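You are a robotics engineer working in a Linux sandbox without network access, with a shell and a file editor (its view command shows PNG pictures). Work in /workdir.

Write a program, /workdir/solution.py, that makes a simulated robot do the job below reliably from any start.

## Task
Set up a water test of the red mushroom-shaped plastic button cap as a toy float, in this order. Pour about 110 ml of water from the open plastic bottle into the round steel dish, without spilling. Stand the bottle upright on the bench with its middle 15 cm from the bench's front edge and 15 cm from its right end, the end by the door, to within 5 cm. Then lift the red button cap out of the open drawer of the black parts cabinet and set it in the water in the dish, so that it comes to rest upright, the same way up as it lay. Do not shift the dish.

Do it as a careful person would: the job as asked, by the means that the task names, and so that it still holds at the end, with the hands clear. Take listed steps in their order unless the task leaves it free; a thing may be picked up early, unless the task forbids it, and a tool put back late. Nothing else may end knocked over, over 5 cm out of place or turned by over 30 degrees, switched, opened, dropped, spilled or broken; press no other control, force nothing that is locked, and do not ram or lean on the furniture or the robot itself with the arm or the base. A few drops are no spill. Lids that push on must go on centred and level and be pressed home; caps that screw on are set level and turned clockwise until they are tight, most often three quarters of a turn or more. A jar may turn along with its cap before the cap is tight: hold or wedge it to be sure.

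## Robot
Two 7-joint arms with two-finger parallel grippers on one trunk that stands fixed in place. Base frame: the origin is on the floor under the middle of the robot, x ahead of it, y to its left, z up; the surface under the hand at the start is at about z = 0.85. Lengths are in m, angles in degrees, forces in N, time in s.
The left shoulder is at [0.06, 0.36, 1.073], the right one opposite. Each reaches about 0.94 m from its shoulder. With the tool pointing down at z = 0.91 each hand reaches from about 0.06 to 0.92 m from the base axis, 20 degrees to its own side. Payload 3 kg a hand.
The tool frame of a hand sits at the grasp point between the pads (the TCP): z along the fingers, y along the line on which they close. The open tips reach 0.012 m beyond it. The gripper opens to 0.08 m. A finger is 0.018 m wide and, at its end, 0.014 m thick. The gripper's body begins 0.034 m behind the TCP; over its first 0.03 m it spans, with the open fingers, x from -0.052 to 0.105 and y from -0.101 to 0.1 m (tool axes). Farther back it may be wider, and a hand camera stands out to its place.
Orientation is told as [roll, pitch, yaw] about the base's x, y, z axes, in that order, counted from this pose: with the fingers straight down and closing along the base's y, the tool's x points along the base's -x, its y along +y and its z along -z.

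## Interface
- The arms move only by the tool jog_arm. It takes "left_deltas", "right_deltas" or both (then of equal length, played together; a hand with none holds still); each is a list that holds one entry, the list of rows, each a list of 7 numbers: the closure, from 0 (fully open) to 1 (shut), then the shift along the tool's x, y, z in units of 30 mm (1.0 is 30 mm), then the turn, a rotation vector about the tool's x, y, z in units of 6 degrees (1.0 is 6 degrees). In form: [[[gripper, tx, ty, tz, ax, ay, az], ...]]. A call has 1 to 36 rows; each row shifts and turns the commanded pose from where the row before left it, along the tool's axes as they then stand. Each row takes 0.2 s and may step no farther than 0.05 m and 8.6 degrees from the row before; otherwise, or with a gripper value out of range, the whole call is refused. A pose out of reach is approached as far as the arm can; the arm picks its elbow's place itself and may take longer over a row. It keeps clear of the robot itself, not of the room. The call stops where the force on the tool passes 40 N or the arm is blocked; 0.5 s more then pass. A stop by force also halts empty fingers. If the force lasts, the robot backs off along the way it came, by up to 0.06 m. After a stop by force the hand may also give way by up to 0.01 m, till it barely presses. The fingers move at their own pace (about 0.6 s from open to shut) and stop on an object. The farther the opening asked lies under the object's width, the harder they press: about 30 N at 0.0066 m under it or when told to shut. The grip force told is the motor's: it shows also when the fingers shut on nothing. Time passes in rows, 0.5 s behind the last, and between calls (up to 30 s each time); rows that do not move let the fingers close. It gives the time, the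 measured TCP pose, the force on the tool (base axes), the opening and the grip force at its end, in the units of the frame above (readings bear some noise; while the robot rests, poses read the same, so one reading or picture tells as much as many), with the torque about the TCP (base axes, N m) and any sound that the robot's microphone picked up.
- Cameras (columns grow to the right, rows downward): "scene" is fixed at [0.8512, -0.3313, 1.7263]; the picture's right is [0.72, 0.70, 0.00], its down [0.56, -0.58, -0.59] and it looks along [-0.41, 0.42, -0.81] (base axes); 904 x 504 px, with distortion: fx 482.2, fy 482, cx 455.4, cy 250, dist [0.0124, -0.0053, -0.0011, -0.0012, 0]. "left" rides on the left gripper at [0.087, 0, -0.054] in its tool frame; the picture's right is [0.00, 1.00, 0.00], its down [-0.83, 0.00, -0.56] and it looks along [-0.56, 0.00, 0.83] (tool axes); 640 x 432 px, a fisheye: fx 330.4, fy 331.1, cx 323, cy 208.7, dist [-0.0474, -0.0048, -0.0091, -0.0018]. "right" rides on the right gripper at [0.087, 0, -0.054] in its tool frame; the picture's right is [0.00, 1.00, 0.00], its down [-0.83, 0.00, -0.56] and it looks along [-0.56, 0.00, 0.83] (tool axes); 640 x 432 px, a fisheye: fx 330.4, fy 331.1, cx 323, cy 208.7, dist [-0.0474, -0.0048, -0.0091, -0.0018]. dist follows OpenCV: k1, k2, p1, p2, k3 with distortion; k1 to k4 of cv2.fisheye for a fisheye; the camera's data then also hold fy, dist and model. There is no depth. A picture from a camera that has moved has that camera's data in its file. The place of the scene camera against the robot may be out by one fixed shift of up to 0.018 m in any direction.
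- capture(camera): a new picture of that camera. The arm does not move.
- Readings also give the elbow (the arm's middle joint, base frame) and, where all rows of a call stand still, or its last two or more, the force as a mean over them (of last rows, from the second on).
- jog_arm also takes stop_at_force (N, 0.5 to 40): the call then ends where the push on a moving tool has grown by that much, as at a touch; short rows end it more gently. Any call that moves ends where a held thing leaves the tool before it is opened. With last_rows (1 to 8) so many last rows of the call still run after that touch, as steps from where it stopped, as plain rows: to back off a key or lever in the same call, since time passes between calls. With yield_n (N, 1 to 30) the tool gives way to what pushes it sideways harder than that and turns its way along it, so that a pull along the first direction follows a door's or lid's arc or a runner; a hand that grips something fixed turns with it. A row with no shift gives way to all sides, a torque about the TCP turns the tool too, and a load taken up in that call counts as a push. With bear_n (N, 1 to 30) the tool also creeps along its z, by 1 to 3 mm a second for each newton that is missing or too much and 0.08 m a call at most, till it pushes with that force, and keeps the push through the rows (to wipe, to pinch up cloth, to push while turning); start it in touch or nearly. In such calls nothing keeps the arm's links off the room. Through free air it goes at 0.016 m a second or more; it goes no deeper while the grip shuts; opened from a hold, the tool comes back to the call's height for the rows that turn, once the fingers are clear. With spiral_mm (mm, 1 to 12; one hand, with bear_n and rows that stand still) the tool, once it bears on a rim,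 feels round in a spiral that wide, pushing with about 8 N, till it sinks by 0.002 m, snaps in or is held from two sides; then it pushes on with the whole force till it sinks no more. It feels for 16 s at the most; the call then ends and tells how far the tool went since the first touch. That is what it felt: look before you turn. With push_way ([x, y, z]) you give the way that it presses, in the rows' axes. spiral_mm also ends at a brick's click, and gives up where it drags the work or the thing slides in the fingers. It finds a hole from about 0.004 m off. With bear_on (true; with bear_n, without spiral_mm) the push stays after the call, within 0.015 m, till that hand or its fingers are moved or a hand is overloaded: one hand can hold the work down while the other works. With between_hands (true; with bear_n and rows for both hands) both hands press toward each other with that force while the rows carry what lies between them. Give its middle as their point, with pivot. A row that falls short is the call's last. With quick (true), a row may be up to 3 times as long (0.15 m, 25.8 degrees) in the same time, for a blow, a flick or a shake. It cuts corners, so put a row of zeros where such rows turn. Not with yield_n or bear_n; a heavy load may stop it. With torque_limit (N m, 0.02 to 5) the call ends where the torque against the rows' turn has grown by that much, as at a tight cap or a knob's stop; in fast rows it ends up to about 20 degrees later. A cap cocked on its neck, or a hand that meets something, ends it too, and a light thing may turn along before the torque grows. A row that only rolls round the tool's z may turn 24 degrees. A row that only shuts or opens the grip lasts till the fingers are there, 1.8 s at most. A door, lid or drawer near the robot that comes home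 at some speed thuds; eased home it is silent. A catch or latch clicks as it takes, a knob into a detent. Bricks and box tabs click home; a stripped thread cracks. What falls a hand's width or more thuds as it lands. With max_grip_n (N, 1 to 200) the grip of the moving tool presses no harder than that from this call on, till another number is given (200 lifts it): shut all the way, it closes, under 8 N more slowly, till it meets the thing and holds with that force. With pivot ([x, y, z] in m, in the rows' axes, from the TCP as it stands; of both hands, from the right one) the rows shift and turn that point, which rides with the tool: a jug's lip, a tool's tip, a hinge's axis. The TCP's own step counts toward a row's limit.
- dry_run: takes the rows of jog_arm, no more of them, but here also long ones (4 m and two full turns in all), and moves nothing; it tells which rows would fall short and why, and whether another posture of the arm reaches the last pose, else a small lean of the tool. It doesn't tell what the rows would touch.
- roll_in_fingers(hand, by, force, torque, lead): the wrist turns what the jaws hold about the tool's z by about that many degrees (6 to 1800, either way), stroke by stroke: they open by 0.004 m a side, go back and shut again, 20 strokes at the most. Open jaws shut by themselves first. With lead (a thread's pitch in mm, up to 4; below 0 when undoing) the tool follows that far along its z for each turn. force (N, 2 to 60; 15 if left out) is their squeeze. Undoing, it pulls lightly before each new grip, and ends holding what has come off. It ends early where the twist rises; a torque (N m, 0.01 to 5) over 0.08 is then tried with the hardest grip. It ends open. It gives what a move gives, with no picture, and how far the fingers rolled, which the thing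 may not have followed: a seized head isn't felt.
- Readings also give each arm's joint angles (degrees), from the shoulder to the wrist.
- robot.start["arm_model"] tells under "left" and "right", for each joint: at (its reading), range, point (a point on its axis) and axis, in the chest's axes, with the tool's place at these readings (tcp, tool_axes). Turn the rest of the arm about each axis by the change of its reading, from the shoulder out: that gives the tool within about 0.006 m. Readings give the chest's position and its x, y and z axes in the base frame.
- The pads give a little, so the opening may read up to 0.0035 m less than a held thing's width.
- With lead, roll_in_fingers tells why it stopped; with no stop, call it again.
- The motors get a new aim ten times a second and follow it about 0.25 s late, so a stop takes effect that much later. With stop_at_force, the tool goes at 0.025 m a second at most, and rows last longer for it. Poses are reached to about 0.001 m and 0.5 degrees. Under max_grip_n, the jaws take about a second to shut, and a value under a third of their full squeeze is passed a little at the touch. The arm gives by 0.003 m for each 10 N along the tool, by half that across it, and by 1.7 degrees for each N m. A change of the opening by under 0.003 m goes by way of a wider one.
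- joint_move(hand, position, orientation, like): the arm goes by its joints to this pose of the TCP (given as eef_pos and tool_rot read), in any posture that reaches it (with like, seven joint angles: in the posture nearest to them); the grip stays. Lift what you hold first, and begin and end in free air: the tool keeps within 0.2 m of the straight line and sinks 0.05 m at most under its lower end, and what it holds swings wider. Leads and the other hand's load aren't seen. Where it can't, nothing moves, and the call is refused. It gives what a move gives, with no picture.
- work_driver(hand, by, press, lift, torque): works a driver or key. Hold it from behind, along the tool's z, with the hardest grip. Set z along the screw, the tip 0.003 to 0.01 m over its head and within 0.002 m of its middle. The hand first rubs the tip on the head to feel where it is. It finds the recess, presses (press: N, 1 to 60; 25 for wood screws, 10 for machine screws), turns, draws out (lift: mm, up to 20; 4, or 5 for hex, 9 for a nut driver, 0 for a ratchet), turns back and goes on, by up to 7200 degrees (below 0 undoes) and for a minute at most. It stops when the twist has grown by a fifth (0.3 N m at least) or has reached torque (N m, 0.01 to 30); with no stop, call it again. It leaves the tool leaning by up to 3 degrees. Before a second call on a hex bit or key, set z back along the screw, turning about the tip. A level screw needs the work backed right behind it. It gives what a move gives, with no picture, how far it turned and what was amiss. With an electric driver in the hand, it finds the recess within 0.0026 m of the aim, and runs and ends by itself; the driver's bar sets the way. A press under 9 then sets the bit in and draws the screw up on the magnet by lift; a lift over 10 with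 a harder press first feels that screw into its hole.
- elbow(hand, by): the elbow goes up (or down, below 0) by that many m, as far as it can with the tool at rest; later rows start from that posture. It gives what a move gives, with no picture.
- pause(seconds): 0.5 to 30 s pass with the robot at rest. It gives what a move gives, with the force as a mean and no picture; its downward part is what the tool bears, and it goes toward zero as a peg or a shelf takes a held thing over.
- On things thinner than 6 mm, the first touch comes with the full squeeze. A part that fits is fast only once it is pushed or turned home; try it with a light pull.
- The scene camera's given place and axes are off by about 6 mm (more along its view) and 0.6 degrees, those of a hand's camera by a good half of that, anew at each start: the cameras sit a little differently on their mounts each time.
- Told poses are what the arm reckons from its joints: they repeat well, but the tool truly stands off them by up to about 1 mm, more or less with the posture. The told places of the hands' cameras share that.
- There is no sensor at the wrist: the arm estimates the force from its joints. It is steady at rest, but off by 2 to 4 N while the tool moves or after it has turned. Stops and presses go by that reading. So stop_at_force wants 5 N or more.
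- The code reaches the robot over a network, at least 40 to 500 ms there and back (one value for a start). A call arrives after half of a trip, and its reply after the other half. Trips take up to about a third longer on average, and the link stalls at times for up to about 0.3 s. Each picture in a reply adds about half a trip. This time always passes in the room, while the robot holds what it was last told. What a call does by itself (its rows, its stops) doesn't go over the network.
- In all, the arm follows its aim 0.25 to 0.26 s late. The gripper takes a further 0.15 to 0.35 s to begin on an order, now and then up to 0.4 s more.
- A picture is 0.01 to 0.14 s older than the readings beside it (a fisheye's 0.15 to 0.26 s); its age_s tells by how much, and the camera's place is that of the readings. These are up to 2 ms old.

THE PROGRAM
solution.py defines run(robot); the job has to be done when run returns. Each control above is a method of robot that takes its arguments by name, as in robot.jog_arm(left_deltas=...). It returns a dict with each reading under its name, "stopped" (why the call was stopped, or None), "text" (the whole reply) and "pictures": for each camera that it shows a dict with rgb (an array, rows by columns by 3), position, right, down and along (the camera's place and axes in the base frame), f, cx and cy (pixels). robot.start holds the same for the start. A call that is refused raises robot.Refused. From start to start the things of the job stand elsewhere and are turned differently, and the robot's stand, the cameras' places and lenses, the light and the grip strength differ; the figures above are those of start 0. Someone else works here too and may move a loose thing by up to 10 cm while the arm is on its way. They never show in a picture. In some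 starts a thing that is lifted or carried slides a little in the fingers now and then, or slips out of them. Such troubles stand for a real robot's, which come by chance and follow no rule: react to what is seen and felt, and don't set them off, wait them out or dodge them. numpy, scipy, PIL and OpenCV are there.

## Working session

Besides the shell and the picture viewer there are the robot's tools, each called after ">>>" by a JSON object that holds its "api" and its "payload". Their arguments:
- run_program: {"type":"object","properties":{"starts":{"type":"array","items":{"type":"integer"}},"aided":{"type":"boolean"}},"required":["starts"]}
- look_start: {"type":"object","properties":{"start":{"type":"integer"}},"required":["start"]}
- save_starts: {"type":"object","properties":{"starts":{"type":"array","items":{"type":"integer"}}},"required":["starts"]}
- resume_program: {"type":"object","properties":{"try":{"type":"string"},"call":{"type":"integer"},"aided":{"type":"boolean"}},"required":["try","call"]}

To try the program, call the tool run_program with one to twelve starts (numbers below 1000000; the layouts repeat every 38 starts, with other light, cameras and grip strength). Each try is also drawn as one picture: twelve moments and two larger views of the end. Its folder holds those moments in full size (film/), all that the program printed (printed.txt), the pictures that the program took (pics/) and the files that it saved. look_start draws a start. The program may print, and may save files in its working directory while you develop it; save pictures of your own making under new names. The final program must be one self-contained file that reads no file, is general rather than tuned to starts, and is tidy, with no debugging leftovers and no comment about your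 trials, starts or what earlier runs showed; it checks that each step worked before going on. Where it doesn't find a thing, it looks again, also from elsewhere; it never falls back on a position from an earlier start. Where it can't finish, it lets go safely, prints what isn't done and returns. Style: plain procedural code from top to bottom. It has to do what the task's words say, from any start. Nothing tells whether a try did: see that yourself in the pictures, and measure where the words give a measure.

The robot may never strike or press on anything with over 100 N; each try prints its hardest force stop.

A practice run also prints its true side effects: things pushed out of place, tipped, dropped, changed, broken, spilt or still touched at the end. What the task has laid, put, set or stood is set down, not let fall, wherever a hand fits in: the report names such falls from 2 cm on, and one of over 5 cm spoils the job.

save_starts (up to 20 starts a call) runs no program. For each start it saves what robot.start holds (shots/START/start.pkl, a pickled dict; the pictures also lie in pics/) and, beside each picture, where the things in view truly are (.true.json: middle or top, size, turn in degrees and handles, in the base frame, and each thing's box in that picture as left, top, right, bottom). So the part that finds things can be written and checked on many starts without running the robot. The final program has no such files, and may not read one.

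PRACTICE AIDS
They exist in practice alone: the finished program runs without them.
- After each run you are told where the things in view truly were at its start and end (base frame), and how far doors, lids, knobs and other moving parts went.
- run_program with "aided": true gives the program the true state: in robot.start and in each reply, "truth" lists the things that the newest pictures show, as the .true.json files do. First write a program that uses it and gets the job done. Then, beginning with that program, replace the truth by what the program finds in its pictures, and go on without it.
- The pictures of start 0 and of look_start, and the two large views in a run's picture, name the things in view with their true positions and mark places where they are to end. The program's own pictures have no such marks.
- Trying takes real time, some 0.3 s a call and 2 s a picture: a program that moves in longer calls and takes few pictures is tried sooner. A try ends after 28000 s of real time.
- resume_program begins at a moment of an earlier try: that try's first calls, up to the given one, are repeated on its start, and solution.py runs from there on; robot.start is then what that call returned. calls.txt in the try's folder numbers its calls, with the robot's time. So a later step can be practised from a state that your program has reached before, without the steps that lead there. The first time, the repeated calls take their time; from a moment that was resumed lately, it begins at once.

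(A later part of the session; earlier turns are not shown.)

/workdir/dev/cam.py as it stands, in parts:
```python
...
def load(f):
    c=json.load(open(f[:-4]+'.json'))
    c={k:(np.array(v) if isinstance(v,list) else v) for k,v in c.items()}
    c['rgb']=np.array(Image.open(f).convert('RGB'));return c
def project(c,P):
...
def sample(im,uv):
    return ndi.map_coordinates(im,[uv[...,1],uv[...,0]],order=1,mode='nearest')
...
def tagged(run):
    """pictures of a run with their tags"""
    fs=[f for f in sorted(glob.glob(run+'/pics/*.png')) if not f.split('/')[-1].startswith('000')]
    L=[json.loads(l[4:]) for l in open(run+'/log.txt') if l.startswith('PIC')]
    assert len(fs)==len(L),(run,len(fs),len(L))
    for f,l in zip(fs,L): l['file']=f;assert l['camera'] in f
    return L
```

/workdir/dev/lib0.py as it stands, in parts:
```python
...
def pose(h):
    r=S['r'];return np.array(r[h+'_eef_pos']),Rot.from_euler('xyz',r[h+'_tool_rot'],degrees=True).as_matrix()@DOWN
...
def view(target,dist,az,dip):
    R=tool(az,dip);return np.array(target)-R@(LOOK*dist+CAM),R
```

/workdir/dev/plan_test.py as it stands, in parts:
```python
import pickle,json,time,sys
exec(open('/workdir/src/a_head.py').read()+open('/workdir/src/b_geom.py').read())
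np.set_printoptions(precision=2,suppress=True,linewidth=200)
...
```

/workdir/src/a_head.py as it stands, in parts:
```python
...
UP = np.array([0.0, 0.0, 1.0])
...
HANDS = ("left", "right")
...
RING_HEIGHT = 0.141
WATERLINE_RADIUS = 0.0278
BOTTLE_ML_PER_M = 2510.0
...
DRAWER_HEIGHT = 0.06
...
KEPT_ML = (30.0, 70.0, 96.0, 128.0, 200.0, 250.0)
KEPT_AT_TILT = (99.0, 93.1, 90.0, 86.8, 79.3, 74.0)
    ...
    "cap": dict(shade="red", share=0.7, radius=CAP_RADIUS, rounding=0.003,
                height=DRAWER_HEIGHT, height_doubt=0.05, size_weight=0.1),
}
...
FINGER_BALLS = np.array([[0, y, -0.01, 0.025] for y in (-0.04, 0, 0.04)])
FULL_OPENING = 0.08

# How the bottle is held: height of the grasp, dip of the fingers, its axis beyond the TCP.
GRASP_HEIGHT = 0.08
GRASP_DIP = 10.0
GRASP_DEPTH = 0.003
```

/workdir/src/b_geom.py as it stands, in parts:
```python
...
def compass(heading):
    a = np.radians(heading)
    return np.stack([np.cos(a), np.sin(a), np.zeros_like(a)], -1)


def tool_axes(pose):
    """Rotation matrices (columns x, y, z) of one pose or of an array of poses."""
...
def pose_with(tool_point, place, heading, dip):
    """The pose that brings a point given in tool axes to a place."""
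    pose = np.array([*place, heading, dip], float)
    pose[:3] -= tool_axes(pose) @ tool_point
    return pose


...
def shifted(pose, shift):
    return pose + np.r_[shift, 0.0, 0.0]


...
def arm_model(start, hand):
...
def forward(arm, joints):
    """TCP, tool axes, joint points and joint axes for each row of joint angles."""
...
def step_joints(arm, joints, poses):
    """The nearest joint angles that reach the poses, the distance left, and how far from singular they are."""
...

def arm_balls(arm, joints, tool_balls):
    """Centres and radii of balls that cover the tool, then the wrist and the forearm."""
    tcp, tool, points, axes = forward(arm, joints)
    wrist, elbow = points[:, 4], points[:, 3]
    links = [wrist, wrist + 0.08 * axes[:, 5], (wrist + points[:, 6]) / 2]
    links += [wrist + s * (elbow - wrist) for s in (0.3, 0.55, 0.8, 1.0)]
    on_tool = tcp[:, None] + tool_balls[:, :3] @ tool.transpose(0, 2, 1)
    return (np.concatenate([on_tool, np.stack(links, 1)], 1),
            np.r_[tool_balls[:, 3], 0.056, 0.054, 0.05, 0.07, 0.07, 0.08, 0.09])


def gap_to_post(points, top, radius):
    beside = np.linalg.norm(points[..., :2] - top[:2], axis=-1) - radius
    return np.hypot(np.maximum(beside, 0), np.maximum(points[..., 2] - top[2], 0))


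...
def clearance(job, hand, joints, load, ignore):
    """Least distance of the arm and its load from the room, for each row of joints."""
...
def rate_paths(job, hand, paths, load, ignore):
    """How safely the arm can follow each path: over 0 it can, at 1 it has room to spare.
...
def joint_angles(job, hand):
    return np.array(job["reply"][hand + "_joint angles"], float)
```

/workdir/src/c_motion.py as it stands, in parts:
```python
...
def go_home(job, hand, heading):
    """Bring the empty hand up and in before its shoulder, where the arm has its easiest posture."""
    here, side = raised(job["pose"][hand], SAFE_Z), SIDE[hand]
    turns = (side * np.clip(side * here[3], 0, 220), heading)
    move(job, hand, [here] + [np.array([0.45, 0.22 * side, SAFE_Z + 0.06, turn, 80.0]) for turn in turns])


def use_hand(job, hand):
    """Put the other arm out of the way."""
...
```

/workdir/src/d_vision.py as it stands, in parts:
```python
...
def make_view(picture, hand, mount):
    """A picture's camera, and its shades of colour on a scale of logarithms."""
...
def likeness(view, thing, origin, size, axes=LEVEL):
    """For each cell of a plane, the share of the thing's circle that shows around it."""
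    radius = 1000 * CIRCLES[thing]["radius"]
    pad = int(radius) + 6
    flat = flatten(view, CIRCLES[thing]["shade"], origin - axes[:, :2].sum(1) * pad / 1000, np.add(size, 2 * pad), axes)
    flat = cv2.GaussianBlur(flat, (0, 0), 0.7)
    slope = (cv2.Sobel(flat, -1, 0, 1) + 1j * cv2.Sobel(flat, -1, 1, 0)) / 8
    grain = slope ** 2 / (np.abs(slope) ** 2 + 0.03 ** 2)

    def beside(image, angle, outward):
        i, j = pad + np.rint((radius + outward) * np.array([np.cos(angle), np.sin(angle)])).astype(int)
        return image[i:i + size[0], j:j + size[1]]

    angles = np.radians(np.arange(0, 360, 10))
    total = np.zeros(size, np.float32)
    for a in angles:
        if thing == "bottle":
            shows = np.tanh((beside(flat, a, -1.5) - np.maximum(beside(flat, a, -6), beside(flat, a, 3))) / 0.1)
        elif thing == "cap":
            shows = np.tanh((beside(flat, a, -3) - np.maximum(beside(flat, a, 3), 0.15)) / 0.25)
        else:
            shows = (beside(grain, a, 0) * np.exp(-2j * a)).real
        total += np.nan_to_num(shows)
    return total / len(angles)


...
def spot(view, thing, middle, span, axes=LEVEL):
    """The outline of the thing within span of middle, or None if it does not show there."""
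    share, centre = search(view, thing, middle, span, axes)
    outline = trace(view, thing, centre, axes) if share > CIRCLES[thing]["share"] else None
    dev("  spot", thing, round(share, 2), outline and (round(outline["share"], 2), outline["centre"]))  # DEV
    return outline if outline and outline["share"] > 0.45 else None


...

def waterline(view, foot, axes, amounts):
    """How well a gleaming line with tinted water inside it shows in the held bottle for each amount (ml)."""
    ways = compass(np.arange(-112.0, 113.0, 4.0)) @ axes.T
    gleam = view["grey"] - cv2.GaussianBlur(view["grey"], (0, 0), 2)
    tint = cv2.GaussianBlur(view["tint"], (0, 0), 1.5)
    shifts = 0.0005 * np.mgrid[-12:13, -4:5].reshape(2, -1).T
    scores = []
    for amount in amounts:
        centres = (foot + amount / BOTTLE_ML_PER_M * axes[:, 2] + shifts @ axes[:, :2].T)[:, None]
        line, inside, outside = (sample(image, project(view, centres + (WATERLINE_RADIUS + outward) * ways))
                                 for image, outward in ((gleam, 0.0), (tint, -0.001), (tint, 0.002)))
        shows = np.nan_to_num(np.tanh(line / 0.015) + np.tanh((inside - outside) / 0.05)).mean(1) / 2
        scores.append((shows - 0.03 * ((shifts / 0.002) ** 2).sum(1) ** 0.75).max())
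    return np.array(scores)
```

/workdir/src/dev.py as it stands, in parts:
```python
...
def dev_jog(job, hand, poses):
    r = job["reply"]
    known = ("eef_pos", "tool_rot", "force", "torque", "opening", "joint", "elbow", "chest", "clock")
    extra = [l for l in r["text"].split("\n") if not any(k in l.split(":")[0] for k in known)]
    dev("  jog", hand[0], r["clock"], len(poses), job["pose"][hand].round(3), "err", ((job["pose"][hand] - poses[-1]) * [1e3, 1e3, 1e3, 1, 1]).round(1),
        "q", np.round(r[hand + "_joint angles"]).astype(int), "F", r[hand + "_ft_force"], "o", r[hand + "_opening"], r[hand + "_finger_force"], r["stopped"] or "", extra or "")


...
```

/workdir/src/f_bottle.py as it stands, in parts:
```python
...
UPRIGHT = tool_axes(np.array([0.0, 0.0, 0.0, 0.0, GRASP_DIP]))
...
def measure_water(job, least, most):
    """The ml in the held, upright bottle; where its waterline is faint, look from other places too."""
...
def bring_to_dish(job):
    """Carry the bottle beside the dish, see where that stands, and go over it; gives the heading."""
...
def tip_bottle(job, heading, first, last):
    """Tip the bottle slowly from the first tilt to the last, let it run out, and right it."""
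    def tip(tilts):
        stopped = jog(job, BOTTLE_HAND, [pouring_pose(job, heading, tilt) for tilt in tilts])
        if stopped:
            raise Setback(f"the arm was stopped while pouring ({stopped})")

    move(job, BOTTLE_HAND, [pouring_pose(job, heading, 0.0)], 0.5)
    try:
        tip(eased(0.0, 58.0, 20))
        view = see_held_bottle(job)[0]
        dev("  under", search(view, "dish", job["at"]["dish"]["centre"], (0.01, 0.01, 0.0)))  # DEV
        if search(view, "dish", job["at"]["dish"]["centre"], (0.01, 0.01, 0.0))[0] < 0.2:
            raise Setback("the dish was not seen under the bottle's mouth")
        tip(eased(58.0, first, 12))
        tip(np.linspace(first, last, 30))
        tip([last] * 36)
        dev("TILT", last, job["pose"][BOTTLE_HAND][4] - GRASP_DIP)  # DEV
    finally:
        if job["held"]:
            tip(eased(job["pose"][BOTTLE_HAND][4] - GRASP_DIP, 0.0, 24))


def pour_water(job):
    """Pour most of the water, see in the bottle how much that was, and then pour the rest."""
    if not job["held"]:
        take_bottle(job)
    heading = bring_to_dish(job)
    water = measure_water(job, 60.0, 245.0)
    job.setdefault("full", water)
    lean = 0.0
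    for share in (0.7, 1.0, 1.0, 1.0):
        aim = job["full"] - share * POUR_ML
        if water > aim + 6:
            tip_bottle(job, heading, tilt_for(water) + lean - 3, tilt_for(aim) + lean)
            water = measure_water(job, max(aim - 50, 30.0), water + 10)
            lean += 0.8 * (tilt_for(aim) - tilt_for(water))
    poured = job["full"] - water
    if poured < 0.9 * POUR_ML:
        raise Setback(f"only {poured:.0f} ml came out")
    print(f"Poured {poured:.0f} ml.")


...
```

>>> {"api": "run_program", "payload": {"starts": [30,14], "aided": true}}

```text
start 30: the program ran to its end; ended at 235 s after 92 calls; force stops 0; side effects: none; picture: runs/009_start30/film.png
truly, at the start (base frame, m): distilled water bottle middle [0.437, -0.218, 0.929], turned 145.0 degrees; parts dish middle [0.565, 0.156, 0.867], turned -62.0 degrees; bench front strip top [0.46, 0.6, 0.85], turned -90.0 degrees; mushroom button cap middle [0.927, -0.029, 0.907], turned -90.0 degrees; lid middle [0.65, -0.23, 0.858], turned -90.0 degrees; sweep button middle [0.637, 0.508, 0.883], slid to -0.0 (shut 0.0, open 0.003); battery pack middle [0.691, 0.512, 0.896], turned -90.0 degrees; servo tester switch middle [0.637, 0.544, 0.882], turned to -12.0 degrees (shut -12.0, open 12.0)
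truly, at the end (base frame, m): distilled water bottle middle [0.473, -0.223, 0.929], turned -145.0 degrees; parts dish middle [0.565, 0.156, 0.867], turned -62.0 degrees; bench front strip top [0.46, 0.6, 0.85], turned -90.0 degrees; mushroom button cap middle [0.927, -0.029, 0.907], turned -90.0 degrees; thick tied wire coil middle [1.021, -0.002, 1.069], turned -60.0 degrees; battery box middle [1.024, -0.021, 1.013], turned -91.0 degrees; small heat sink middle [1.048, 0.06, 1.105], turned -80.0 degrees; long hex bolt middle [1.058, -0.053, 1.105], turned -5.0 degrees; breadboard middle [1.02, 0.12, 1.068], turned -90.0 degrees; fifth-lowest-row seventh-from-left drawer middle [1.069, 0.001, 1.112], slid to 0.0 (shut 0.0, open 0.118); fifth-lowest-row far-right drawer middle [1.065, -0.059, 1.112], slid to 0.004 (shut 0.0, open 0.118); nuts drawer middle [1.069, 0.001, 1.157], slid to 0.0 (shut 0.0, open 0.118); motors drawer middle [1.069, -0.059, 1.157], slid to 0.0 (shut 0.0, open 0.118); fourth-lowest-row seventh-from-left drawer middle [1.069, 0.001, 1.067], slid to 0.0 (shut 0.0, open 0.118); fifth-lowest-row sixth-from-left drawer middle [1.069, 0.06, 1.112], slid to 0.0 (shut 0.0, open 0.118); proto drawer middle [1.068, -0.029, 1.2], slid to 0.0 (shut 0.0, open 0.118)
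truly, parts that move: sweep button slides from 0 (shut) to 3 (open) mm: -0 at the start, -0 to -0 on the way, -0 at the end; servo tester switch turns from -12 (shut) to 12 (open) degrees: -12 at the start, -12 to -12 on the way, -12 at the end; bottom-row far-right drawer slides from 0 (shut) to 118 (open) mm: 115 at the start, 115 to 115 on the way, 115 at the end; servo angle dial turns from -90 (shut) to 90 (open) degrees: -0 at the start, -0 to -0 on the way, -0 at the end; servo horn turns from -92 (shut) to 92 (open) degrees: -0 at the start, -0 to -0 on the way, -0 at the end; fifth-lowest-row far-right drawer slides from 0 (shut) to 118 (open) mm: 4 at the start, 4 to 4 on the way, 4 at the end; fourth-lowest-row far-right drawer slides from 0 (shut) to 118 (open) mm: 0 at the start, 0 to 0 on the way, 0 at the end; fourth-lowest-row seventh-from-left drawer slides from 0 (shut) to 118 (open) mm: 0 at the start, 0 to 0 on the way, 0 at the end
solution.py:445: RuntimeWarning: invalid value encountered in divide
  grain = slope ** 2 / (np.abs(slope) ** 2 + 0.03 ** 2)
Poured 112 ml.
Setback: the right arm has no safe way to go.
Setback: the right arm has no safe way to go.
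Setback: the right arm has no safe way to go.
Setback: the right arm has no safe way to go.
Setback: the right arm has no safe way to go.
Not done: floating the cap.

start 14: the program ran to its end; ended at 269 s after 103 calls; force stops 0; side effects: none; picture: runs/009_start14/film.png
truly, at the start (base frame, m): distilled water bottle middle [0.401, -0.232, 0.929], turned 98.0 degrees; parts dish middle [0.318, 0.057, 0.867], turned 137.0 degrees; mushroom button cap middle [0.827, 0.021, 0.907], turned -90.0 degrees; breadboard middle [0.919, 0.17, 1.068], turned -90.0 degrees; thick tied wire coil middle [0.921, 0.048, 1.069], turned -60.0 degrees; angle bracket middle [0.929, 0.109, 1.063], turned -108.0 degrees; relay middle [0.91, -0.02, 1.11], turned -90.0 degrees; bolts drawer middle [0.969, 0.111, 1.157], slid to 0.0 (shut 0.0, open 0.118); battery box middle [0.924, 0.029, 1.013], turned -91.0 degrees; fifth-lowest-row sixth-from-left drawer middle [0.969, 0.111, 1.112], slid to 0.0 (shut 0.0, open 0.118); wide printed plate middle [0.933, 0.14, 1.0], turned -90.0 degrees; nuts drawer middle [0.969, 0.051, 1.157], slid to 0.0 (shut 0.0, open 0.118); project box middle [0.827, 0.021, 0.886], turned -90.0 degrees; short socket strip middle [0.938, 0.143, 1.005], turned -104.0 degrees; fifth-lowest-row fifth-from-left drawer middle [0.969, 0.17, 1.112], slid to 0.0 (shut 0.0, open 0.118); fifth-lowest-row seventh-from-left drawer middle [0.969, 0.051, 1.112], slid to 0.0 (shut 0.0, open 0.118)
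truly, at the end (base frame, m): distilled water bottle middle [0.377, -0.171, 0.929], turned 15.0 degrees; parts dish middle [0.319, 0.057, 0.867], turned 137.0 degrees; mushroom button cap middle [0.316, 0.065, 0.867], turned 5.0 degrees; lid middle [0.55, -0.18, 0.858], turned -90.0 degrees
truly, parts that move: bolts drawer slides from 0 (shut) to 118 (open) mm: 0 at the start, 0 to 0 on the way, 0 at the end; fifth-lowest-row sixth-from-left drawer slides from 0 (shut) to 118 (open) mm: 0 at the start, 0 to 0 on the way, 0 at the end; nuts drawer slides from 0 (shut) to 118 (open) mm: 0 at the start, 0 to 0 on the way, 0 at the end; fifth-lowest-row fifth-from-left drawer slides from 0 (shut) to 118 (open) mm: 0 at the start, 0 to 0 on the way, 0 at the end; fifth-lowest-row seventh-from-left drawer slides from 0 (shut) to 118 (open) mm: 0 at the start, 0 to 0 on the way, 0 at the end; caps drawer slides from 0 (shut) to 118 (open) mm: 0 at the start, 0 to 0 on the way, 0 at the end; gears drawer slides from 0 (shut) to 118 (open) mm: 0 at the start, 0 to 0 on the way, 0 at the end; fifth-lowest-row fourth-from-left drawer slides from 0 (shut) to 118 (open) mm: 0 at the start, 0 to 0 on the way, 0 at the end
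solution.py:445: RuntimeWarning: invalid value encountered in divide
  grain = slope ** 2 / (np.abs(slope) ** 2 + 0.03 ** 2)
Setback: the bottle slipped out of the fingers.
Poured 128 ml.
Done.
```

```bash
cd /workdir && cat > lg <<'E'
#!/usr/bin/env python3
import sys,json,re,numpy as np
np.set_printoptions(precision=1,suppress=True)
n=0
for l in open(sys.argv[1]+'/log.txt'):
    if l.startswith('PIC'):
        d=json.loads(l[4:]);n+=1
        e={k[0]:((np.array(d['at'][k])-t[:3]-[0,0,dict(bottle=.062,dish=.0177,cap=.003)[k]])*1000).round().astype(int).tolist()+([t[3]] if t[3] else []) for k,t in d['truth'].items() if k in d['at']}
        l='PIC%d %s %s %s\n'%(n,d['camera'][0],d['tag'],e or '')
    l=re.sub(r'\[?"[a-z]* joints allow[^]]*\]"\]?','',l);l=re.sub(r'; the commanded pose.*','',l)
    l=re.sub(r'np\.float\d+|array','',l);l=re.sub(r' +',' ',l).replace('[ ','[').replace(', ',',').replace("'",'').replace('stopped in row','@').replace('the force on the tool changed by as much as was asked','FORCE')
    sys.stdout.write(l)
E
./lg runs/009_start14 | grep -v 'jog.*[0-9] $' | grep -v '^ plan\|^ spot\|^ edge'
```

```text
PIC1 l survey<find_things 
PIC2 l survey<find_things 
PIC3 r survey<find_things 
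PIC4 r survey<find_things 
 guess bottle [0.3965 -0.2295 0.991 ] 1.01 0.04
 guess dish [0.3165 0.0575 0.8847] 1.16 0.14
 guess cap [0.8155 0.0185 0.91 ] 3.65 0.21
CORNER [0.2285 -0.3195 0.85 ] [0.587 0.338 0.06 ]
PIC5 r look<find {b: [-5,3,0],d: [-2,1,0],c: [-11,-3,0]}
 look dish [0.3134 0.0591 0.8847] off 0.0035 mount [-0. 0. -1.2 0. 0. 0. ]
PIC6 r look<find {b: [-5,3,0],d: [-5,2,0],c: [-11,-3,0]}
 look dish [0.3177 0.0591 0.8847] off 0.0075 mount [0. 3. -1.3 -0.3 0. 0. ]
PIC7 r look<find {b: [-5,3,0],d: [0,2,0],c: [-11,-3,0]}
 look dish [0.3177 0.0587 0.8845] off 0.0015 mount [0.6 3.2 -1.6 -0.1 -0.2 0.1]
PIC8 r look<find {b: [-5,3,0],d: [0,2,0],c: [-11,-3,0]}
 look bottle [0.4007 -0.2312 0.991 ] off 0.0044 mount [0.5 3.2 -1.7 -0.1 -0.2 0.1]
PIC9 r look<take_bottle {b: [0,1,0],d: [0,2,0],c: [-11,-3,0]}
 look bottle [0.4006 -0.231 0.9907] off 0.0007 mount [0.5 3.6 -1.3 -0.1 -0.2 0.3]
PIC10 r look<take_bottle {b: [0,1,0],d: [0,2,0],c: [-11,-3,0]}
 look bottle [0.4007 -0.2309 0.9907] off 0.0009 mount [-0.7 3.6 -1.4 -0.1 0.1 0.2]
SETBACK the bottle slipped out of the fingers
PIC11 r look<find {b: [2,-4,0],d: [0,2,0],c: [-11,-3,0]}
 look bottle [0.4004 -0.2287 0.9931] off 0.0052 mount [-1.6 2.1 -3. -0.4 0.2 0.2]
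PIC12 r look<take_bottle {b: [1,-2,2],d: [0,2,0],c: [-11,-3,0]}
 look bottle [0.4002 -0.228 0.9913] off 0.0043 mount [-1.7 4. -1. 0. 0.2 0.2]
PIC13 r look<take_bottle {b: [1,-1,0],d: [0,2,0],c: [-11,-3,0]}
 look bottle [0.4003 -0.2281 0.9909] off 0.0016 mount [-2.3 3.7 -1.3 -0. 0.3 0.2]
PIC14 r look<bring_to_dish {b: [-32,-236,-61,40],d: [0,2,0],c: [-11,-3,0]}
 look dish [0.3178 0.0587 0.8845] off 0.0004 mount [-1.8 3.1 -1. -0.1 0.3 0.1]
PIC15 r see_held_bottle<measure_water {b: [58,-299,-69],d: [0,2,0],c: [-11,-3,0]}
 ring [-0.1 0.4 60.3]
WATER 199.5 0.85 0.42
PIC16 r see_held_bottle<tip_bottle {b: [8,-329,-30,58],d: [0,2,0],c: [-11,-3,0]}
 ring [0.8 0.2 59.6]
 under ((0.6971613),([0.3178,0.0587,0.8845]))
TILT 87.35 87.3
PIC17 r see_held_bottle<measure_water {b: [60,-299,-71],d: [0,2,0],c: [-11,-3,0]}
 ring [-0.2 0.1 60.6]
WATER 123.5 0.86 0.57
PIC18 r see_held_bottle<tip_bottle {b: [7,-328,-29,58],d: [0,2,0],c: [-11,-3,0]}
 ring [0.2 0.5 59.9]
 under ((0.6710431),([0.3178,0.0577,0.8845]))
TILT 90.855 91.10000000000001
PIC19 r see_held_bottle<measure_water {b: [61,-299,-70],d: [0,2,0],c: [-11,-3,0]}
 ring [-0.2 0.1 60.6]
WATER 71.0 0.87 0.67
PIC20 r see_held_bottle<put_bottle {b: [23,-58,-69],d: [0,2,0],c: [-11,-3,0]}
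 ring [-0.6 0.1 60.3]
 jog r 180.3 14 [0.378 -0.17 0.931 -149.622 10.197] err [-0.2 -0.1 6.2 0.4 0.2] q [16 35 16 105 -3 121 8] F [0.5,0.0,-0.1] o 0.0559 19.7 @ 12 (right hand): FORCE
PIC21 r look<put_bottle {b: [2,2,0],d: [0,2,0],c: [-11,-3,0]}
 look bottle [0.3769 -0.1709 0.991 ] off 0.0019 mount [-1.8 3.1 -1. -0.1 0.3 0.1]
PIC22 l look<find {b: [0,0,0],d: [0,2,0],c: [-11,-3,0]}
 look dish [0.3178 0.0586 0.8844] off 0.0039 mount [2.6 0.3 -8.5 -0. 0.2 0. ]
PIC23 l look<find {b: [0,0,0],d: [0,2,0],c: [-11,-3,0]}
 look dish [0.318 0.0583 0.8845] off 0.0023 mount [1.9 0. -8.7 0. 0.2 -0. ]
PIC24 l look<find {b: [0,0,0],d: [0,1,0],c: [-11,-3,0]}
 look dish [0.318 0.0583 0.8845] off 0.0001 mount [1.9 0.1 -8.8 0. 0.2 -0. ]
PIC25 l look<find {b: [0,0,0],d: [0,1,0],c: [-11,-3,0]}
 look cap [0.8241 0.0195 0.9187] off 0.0103 mount [1.9 0.1 -8.8 0. 0.2 -0. ]
PIC26 l look<take_cap {b: [0,0,0],d: [0,1,0],c: [-3,-2,9]}
 look cap [0.8262 0.0196 0.9099] off 0.0052 mount [1.8 0.4 -8.8 0.1 0.2 0.1]
PIC27 l look<take_cap {b: [0,0,0],d: [0,1,0],c: [-1,-1,0]}
 look cap [0.8263 0.0198 0.9102] off 0.0013 mount [3.4 1.4 -8.6 0.3 -0.1 -0. ]
 jog l 236.6 4 [0.824 0.02 0.928 -0.028 50.1 ] err [-2.1 0.5 14.7 -0. 0.1] q [41 51 -22 80 -10 17 -139] F [3.9,-1.2,1.1] o 0.0559 0.1 @ 3 (left hand): FORCE
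PIC28 l take_cap<float_cap {b: [0,0,0],d: [0,1,0],c: [-1,1,0]}
PIC29 l look<float_cap {b: [0,0,0],d: [0,1,0],c: [509,-46,-42,5]}
 look dish [0.3181 0.0582 0.8845] off 0.0011 mount [2.7 0.6 -8.3 0.1 0. 0. ]
PIC30 l float_cap<attempt {b: [0,0,0],d: [-1,1,0],c: [511,-45,40]}
```

```bash
cd /workdir && cat > dev/V.py <<'E'
import sys,time,json,glob,warnings;sys.path.insert(0,'/workdir/dev');warnings.simplefilter('ignore')
import cam
from cam import load,tagged,stretch,Image
dev=lambda *a:None
exec(''.join(open(f).read() for f in sorted(glob.glob('/workdir/src/[a-z]_*.py'))))
LAY=json.load(open('/workdir/layouts.json'))
def V(f,mount=np.zeros(6)): return make_view(load(f),f.split('_')[-1][:-4],np.array(mount))
def VL(l): return V(l['file'],l.get('mount',np.zeros(6)))
def save(rows):
    Image.fromarray(np.nan_to_num(np.vstack([np.hstack(r) for r in rows])).clip(0,255).astype(np.uint8)).save('/workdir/tmp/m.png')
def held(l):
    v=VL(l);pose=np.array(l['pose']);A=tool_axes(pose)@UPRIGHT.T
    o=spot(v,'bottle',pose[:3]+A@[.002,0,.057],(.012,.008,.012),A);return v,o['centre']-RING_HEIGHT*A[:,2],A
E
cat > tmp/z3.py <<'E'
import sys;sys.path.insert(0,'/workdir/dev')
from V import *
rows=[]
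for r in ['009_start14','009_start30']:
    l=[l for l in tagged('runs/'+r) if 'measure' in l['tag']][-1]
    v,o,A=held(l);am=np.arange(60,110,2.5);print(np.round(waterline(v,o,A,am)*100).astype(int))
    g=np.moveaxis(np.indices((400,450)),0,-1)*0.0002*[-1,1]+[.055,-.045]
    px=project(v,o+g@A[:,:2].T);G=np.nan_to_num(sample(v['grey'],px),nan=4.5);T=sample(v['tint'],px)
    rgb=sample(load(l['file'])['rgb'].astype(np.float32),px)
    rows.append([(rgb-np.nanmean(rgb))*4+128]+[np.dstack([x]*3) for x in(128+(G-ndimage.gaussian_filter(G,10))*1200,128+(T-np.nanmedian(T))*600)])
save(rows)
E
python3 tmp/z3.py; ./lg runs/009_start30 | grep -A3 'WATER\|look cap' | grep -v '^ jog.*36\|--' | cut -c1-150|tail -22
```

```text
[67 72 76 83 86 85 82 77 79 77 74 73 69 67 65 63 59 56 52 49]
[22 27 30 33 39 43 44 46 48 55 64 71 76 75 74 70 68 64 60 55]
PIC15 r see_held_bottle<tip_bottle {b: [-63,-429,-32,59],d: [2,1,-1],c: [-10,0,0]}
WATER 90.5 0.75 0.47
 plan right 0.89 0 [0.429 -0.185 1.1 -40. 10. ]
 jog r 143.3 24 [0.471 -0.221 1.001 -40.005 10.2 ] err [-0.5 -0.7 -0.1 -0. 0.2] q [30 -5 14 154 -89 77 -32] F [0.8,0.6,-3.4] o 0.0559 24.9 
PIC17 r see_held_bottle<put_bottle {b: [-35,5,-71],d: [2,1,-1],c: [-10,0,0]}
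 look cap [0.9262 -0.0286 0.9196] off 0.0105 mount [1.2 4.2 -5.8 0.3 -0.2 -0.2]
SETBACK the right arm has no safe way to go
 jog r 169.0 5 [0.841 -0.03 1.085 -0.1 45. ] err [0. -0.3 0.3 0. 0. ] q [45 42 -28 75 -4 25 -147] F [-0.8,-0.6,-0.8] o 0.0496 0.0 
 jog r 171.2 8 [0.802 -0.029 1.124 -0.1 45. ] err [-0. 0.3 0.1 0. 0. ] q [52 34 -34 85 -6 25 -146] F [0.0,0.4,-1.5] o 0.0496 0.0 
 look cap [0.9316 -0.0286 0.8983] off 0.001 mount [1.2 4.2 -5.8 0.3 -0.2 -0.2]
SETBACK the right arm has no safe way to go
 jog r 185.2 3 [0.849 -0.028 1.094 0.071 45.1 ] err [0.1 0. 0.5 0.1 -0.1] q [46 45 -31 72 1 27 -151] F [-1.1,-0.6,0.6] o 0.0795 0.1 
 jog r 189.8 20 [0.451 -0.22 1.16 0.218 79.9 ] err [0.9 -0.5 -0. 0.2 -0.1] q [58 -38 -30 138 -25 68 -140] F [-0.8,-0.8,-1.5] o 0.0795 0.0 
 look cap [0.9281 -0.0289 0.9122] off 0.0011 mount [1.1 3.9 -5.8 0.2 -0.2 -0.2]
SETBACK the right arm has no safe way to go
 jog r 198.2 5 [0.856 -0.031 1.073 -0.471 45. ] err [-0.2 0. 0. 0. 0. ] q [46 48 -33 71 5 26 -152] F [0.1,0.1,-0.4] o 0.0496 0.2 
 jog r 200.5 8 [0.817 -0.03 1.111 -0.471 45. ] err [-0.4 0.2 -0.6 0. 0. ] q [53 38 -37 82 1 25 -150] F [-0.4,-0.1,-1.7] o 0.0496 0.1 
 look cap [0.9278 -0.029 0.9137] off 0.0003 mount [1.1 3.9 -5.8 0.2 -0.2 -0.2]
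SETBACK the right arm has no safe way to go
 jog r 217.1 8 [0.814 -0.03 1.127 -0.141 45. ] err [0.6 0.1 0. 0.1 0. ] q [56 39 -42 81 7 27 -154] F [-0.4,0.0,-1.2] o 0.0496 0.0 
 look cap [0.9277 -0.029 0.9139] off 0.0002 mount [1.1 3.9 -5.8 0.2 -0.2 -0.2]
SETBACK the right arm has no safe way to go
```

View /workdir/tmp/m.png

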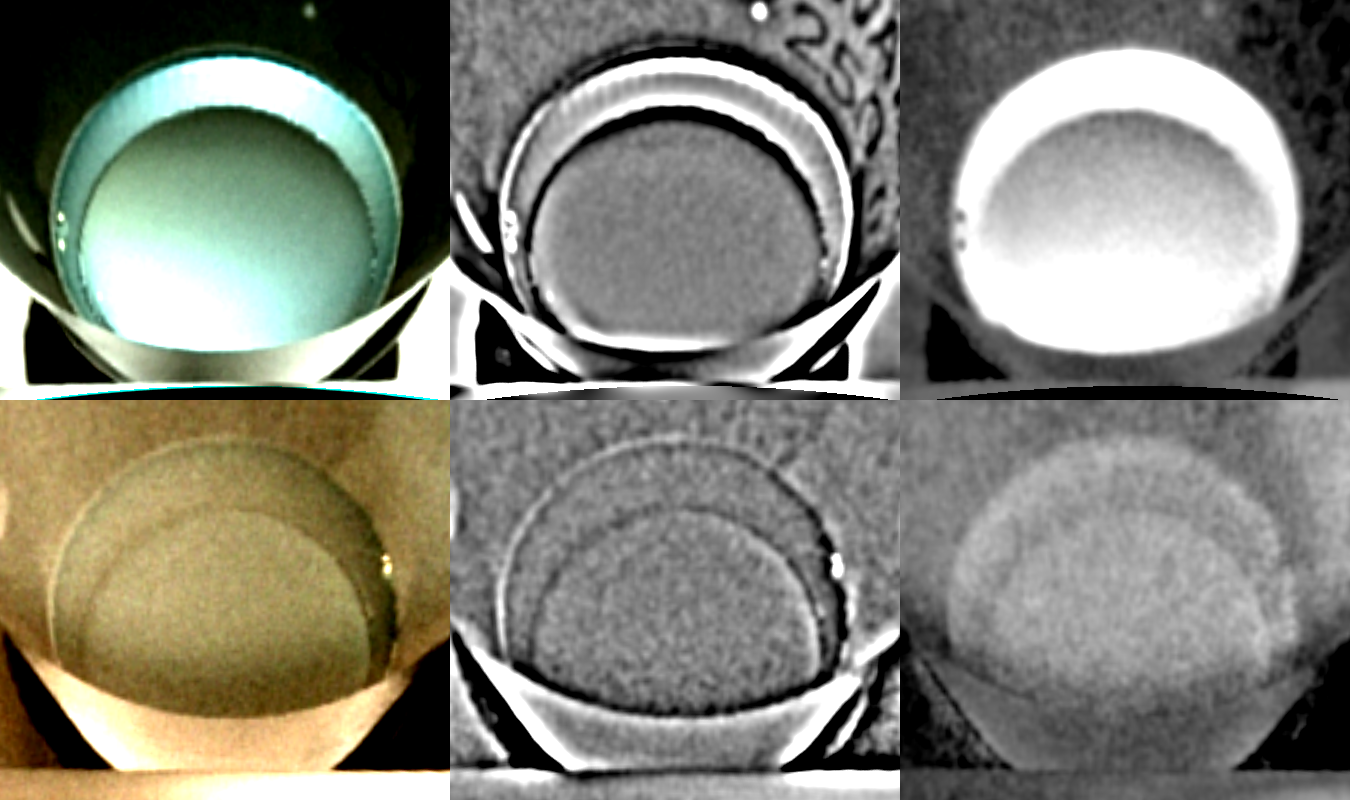

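```bash
cd /workdir && cat > tmp/z3.py <<'E'
import sys;sys.path.insert(0,'/workdir/dev')
from V import *
def wl(view,foot,axes,amounts):
    ways = compass(np.arange(-112.0, 113.0, 2.0)) @ axes.T
    tint = cv2.GaussianBlur(view["tint"], (0, 0), 1.5)
    shifts = 0.0004 * np.mgrid[-12:13, -5:6].reshape(2, -1).T
    S=[]
    for amount in amounts:
        c = (foot + amount / BOTTLE_ML_PER_M * axes[:, 2] + shifts @ axes[:, :2].T)[:, None]
        f=lambda im,o:cv2.blur(sample(im,project(view,c+(WATERLINE_RADIUS+o)*ways)),(5,1))
        g=view['grey'];a,b,d=f(g,0),f(g,-.0007),f(g,.0007)
        t=np.tanh((f(tint,-.001)-f(tint,.002))/.05)
        pen=0.03 * ((shifts / 0.002) ** 2).sum(1) ** 0.75
        S.append([(np.nan_to_num(x).mean(1)-pen).max() for x in ((np.tanh((a-np.maximum(b,d))/.015)+t)/2,(np.tanh((a-(b+d)/2)/.015)+t)/2,(np.tanh((a-b)/.02)+np.tanh((a-d)/.02)+t)/3)])
    return np.array(S).T
for r in sorted(glob.glob('runs/00[789]*')):
  T=[float(x.split()[2]) for x in open(r+'/log.txt') if x.startswith('TILT')]
  E=[200]+[np.interp(t,KEPT_AT_TILT[::-1],KEPT_ML[::-1]) for t in T];s=r[5:]
  for l,e in zip([l for l in tagged(r) if 'measure' in l['tag'] or l['tag'] in('before','after')],E):
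    am=np.arange(max(55,e-55),min(e+45,240),1.5);S=ndimage.gaussian_filter1d(wl(*held(l),am),1,axis=1)
    s+=' | %d:'%e+''.join(' %+d(%d/%d)'%(am[x.argmax()]-e,100*x.max(),100*x[abs(am-am[x.argmax()])>20].max()) for x in S)
  print(s)
E
python3 tmp/z3.py &
cat > tmp/z4.py <<'E'
import sys;sys.path.insert(0,'/workdir/dev')
from V import *
import pickle
np.set_printoptions(precision=3)
s=pickle.load(open('shots/30/start.pkl','rb'))
job=dict(reply=s,arm={h:arm_model(s,h) for h in HANDS},pose=dict(right=np.array([.841,-.03,1.085,0,45])),held=None,at={},drawer=np.array([.927,-.029,.910]))
s['left_joint angles']=[-17,-31,-30,126,-14,82,-11];s['right_joint angles']=[45,42,-28,75,-4,25,-147]
cap=job['drawer'];side=-1;arm=job['arm']['right']
for dip, depth in ((42, 0.006), (38, 0.007)):
  for turn in (10.0, 20.0):
    grasp = pose_with([-0.002, 0.0, depth], cap, -side * turn, dip)
    above = shifted(grasp, 0.055 * UP - 0.025 * compass(grasp[3]))
    path=[shifted(above, [-0.01, 0.13 * side, 0.01]), above, grasp]
    print(dip,turn,rate_paths(job,'right',[path],(),{"drawer": [-1], "cabinet": [-1]}))
    q=joint_angles(job,'right')[None];here=job['pose']['right']
    for p in path:
        for t in np.linspace(0,1,31): q,m,fr=step_joints(arm,q,(here+t*(p-here))[None])
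        print('   ',q[0].round(),m*1000,fr,clearance(job,'right',q,np.zeros((0,4)),[]));here=p
E
python3 tmp/z4.py; wait
```

```text
42 10.0 (array([0.199]), array([0.733]))
    [  18.   47.   -6.   81.   -0.    4. -174.] [0.] [0.087] [0.053]
    [  31.   61.  -16.   60.   -0.   14. -161.] [0.] [0.077] [0.034]
    [  26.   80.  -15.   32.    0.   23. -160.] [0.012] [0.013] [-0.021]
42 20.0 (array([0.311]), array([0.735]))
    [   4.   48.   12.   81.    1.    4. -193.] [0.] [0.089] [0.057]
    [  22.   59.   -2.   61.    0.   12. -179.] [0.] [0.081] [0.034]
    [  21.   77.   -2.   35.    0.   19. -179.] [0.002] [0.022] [-0.021]
38 10.0 (array([0.478]), array([0.826]))
    [  18.   48.   -6.   83.   -3.   -2. -171.] [0.] [0.079] [0.053]
    [  32.   60.  -18.   63.   -1.    8. -159.] [0.] [0.084] [0.034]
    [  28.   77.  -18.   40.   -0.   14. -158.] [0.] [0.033] [-0.021]
38 20.0 (array([0.527]), array([0.842]))
    [   2.   48.   14.   83.   -4.   -2. -190.] [0.] [0.082] [0.057]
    [  22.   59.   -1.   64.   -1.    6. -177.] [0.] [0.088] [0.034]
    [  21.   75.   -1.   41.   -1.   11. -178.] [0.] [0.037] [-0.021]
007_start30 | 200: +0(35/0) +3(68/24) +2(54/14) | 96: +3(50/14) +1(82/44) +3(64/29)
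007_start4 | 200: +0(24/-3) +2(67/36) +0(47/19) | 113: +5(41/3) +5(71/32) +5(58/20)
007_start9 | 200: -1(56/0) -8(76/46) -1(66/20) | 127: +0(70/22) +0(87/48) +0(76/35)
008_start14 | 200: -4(69/9) -8(82/52) -4(70/27) | 69: -8(52/10) -9(96/51) -8(68/30)
008_start26 | 200: +0(37/6) +2(62/31) +0(51/22) | 68: -1(49/6) +0(85/29) -1(63/19)
008_start3 | 200: +33(4/0) +0(36/34) +0(29/21) | 96: -7(56/29) +0(87/59) -2(65/35)
008_start30 | 200: +0(36/-9) +2(68/23) +0(55/11) | 69: +3(75/25) +0(90/57) +3(81/42)
008_start34 | 200: -1(37/1) +0(62/46) -1(53/21) | 95: +1(67/24) -1(92/48) +1(75/39)
008_start5 | 200: -2(37/-9) -1(66/28) -2(53/17) | 73: -4(62/27) -6(98/61) -6(74/44)
009_start14 | 200: -1(67/-9) -1(85/33) -1(77/17) | 123: -2(72/20) -1(94/59) -2(79/38) | 86: -4(44/18) -12(90/63) -3(61/41)
009_start30 | 200: +0(43/-5) +3(67/34) +0(58/15) | 120: +8(48/30) +2(76/46) +6(62/41) | 91: +3(52/24) -2(82/49) +3(62/36)
```

```bash
cd /workdir && python3 - <<'E'
import re
s=open('src/b_geom.py').read()
a=s.index('def arm_balls');b=s.index('def gap_to_post')
s=s[:a]+'''def arm_balls(arm, joints, tool_balls):
    """Centres and radii of balls that cover the tool, then the wrist, the forearm and the elbow."""
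    tcp, tool, points, axes = forward(arm, joints)
    elbow, wrist = points[:, 3], points[:, 4]
    links = [((wrist + points[:, 6]) / 2, 0.05)]
    links += [(wrist - back * axes[:, 4] + aside * axes[:, 5], radius) for back, aside, radius in FOREARM_BALLS]
    links += [(elbow + aside * axes[:, 3], 0.068) for aside in (-0.055, 0.055)]
    on_tool = tcp[:, None] + tool_balls[:, :3] @ tool.transpose(0, 2, 1)
    return (np.concatenate([on_tool, np.stack([centre for centre, _ in links], 1)], 1),
            np.r_[tool_balls[:, 3], [radius for _, radius in links]])


'''+s[b:]
open('src/b_geom.py','w').write(s)
s=open('src/a_head.py').read()
s=s.replace('FULL_OPENING = 0.08\n','''FULL_OPENING = 0.08

# Balls (back from the wrist, aside, radius) that cover the forearm.
FOREARM_BALLS = [(0.0, 0.0, 0.056), (0.0, 0.08, 0.054), (0.07, 0.08, 0.05), (0.14, 0.05, 0.055),
                 (0.2, 0.01, 0.062), (0.26, 0.0, 0.06), (0.32, 0.0, 0.065), (0.384, 0.0, 0.065)]
''')
s=s.replace('height=DRAWER_HEIGHT, height_doubt=0.05','height=DRAWER_HEIGHT, height_doubt=0.01')
open('src/a_head.py','w').write(s)
s=open('src/c_motion.py').read()
s=s.replace('''80.0]) for turn in turns])
''','''80.0]) for turn in turns])
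    job["reply"] = job["robot"].elbow(hand=hand, by=0.2)
    dev_jog(job, hand, [job["pose"][hand]])  # DEV
''')
open('src/c_motion.py','w').write(s)
s=open('src/d_vision.py').read()
s=s.replace('slope = (cv2.Sobel(flat, -1, 0, 1) + 1j * cv2.Sobel(flat, -1, 1, 0)) / 8','slope = np.nan_to_num(cv2.Sobel(flat, -1, 0, 1) + 1j * cv2.Sobel(flat, -1, 1, 0)) / 8')
s=s[:s.index('def waterline')]+'''def waterline(view, foot, axes, amounts):
    """How well a gleaming line with tinted water inside it shows in the held bottle for each amount (ml)."""
    ways = compass(np.arange(-112.0, 113.0, 2.0)) @ axes.T
    grey, tint = view["grey"], cv2.GaussianBlur(view["tint"], (0, 0), 1.5)
    shifts = 0.0004 * np.mgrid[-14:15, -5:6].reshape(2, -1).T

    def around(image, amount, outward):
        centres = foot + amount / BOTTLE_ML_PER_M * axes[:, 2] + shifts @ axes[:, :2].T
        return cv2.blur(np.nan_to_num(sample(image, project(view, centres[:, None] + (WATERLINE_RADIUS + outward) * ways))), (5, 1))

    scores = []
    for amount in amounts:
        line = around(grey, amount, 0.0)
        gleam = sum(np.tanh((line - around(grey, amount, outward)) / 0.02) for outward in (-0.0007, 0.0007))
        tinted = around(tint, amount, -0.001) - around(tint, amount, 0.002)
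        behind_ring = np.abs(tinted) > 0.35
        shows = np.where(behind_ring, 0.0, gleam + np.tanh(tinted / 0.05)).mean(1) / 3
        scores.append((shows - 0.03 * (np.linalg.norm(shifts, axis=1) / 0.002) ** 1.5).max())
    return np.array(scores)
'''
s=s.replace('np.abs(tinted) > 0.35','tinted < -0.15')
open('src/d_vision.py','w').write(s)
s=open('src/f_bottle.py').read()
s=s.replace('''    heading = bring_to_dish(job)
    water = measure_water(job, 60.0, 245.0)
    job.setdefault("full", water)
''','''    water = measure_water(job, 60.0, 235.0)
    job.setdefault("full", water)
    heading = bring_to_dish(job)
''').replace('''(0.01, 0.01, 0.0))[0] < 0.2:''','''(0.01, 0.01, 0.0))[0] < 0.3:''')
open('src/f_bottle.py','w').write(s)
E
sed -i "s/at={},/at=dict(bottle=dict(centre=np.array([.478,-.22,.991]))),/; s/np.zeros((0,4)),\[\])/np.zeros((0,4)),['drawer'])/" tmp/z4.py; python3 tmp/z4.py | tail -8; ./mk
```

```text
38 10.0 (array([0.478]), array([0.826]))
    [  18.   48.   -6.   83.   -3.   -2. -171.] [0.] [0.079] [0.075]
    [  32.   60.  -18.   63.   -1.    8. -159.] [0.] [0.084] [0.058]
    [  28.   77.  -18.   40.   -0.   14. -158.] [0.] [0.033] [0.026]
38 20.0 (array([0.527]), array([0.842]))
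    [   2.   48.   14.   83.   -4.   -2. -190.] [0.] [0.082] [0.087]
    [  22.   59.   -1.   64.   -1.    6. -177.] [0.] [0.088] [0.056]
    [  21.   75.   -1.   41.   -1.   11. -178.] [0.] [0.037] [0.022]
980 solution.py
```

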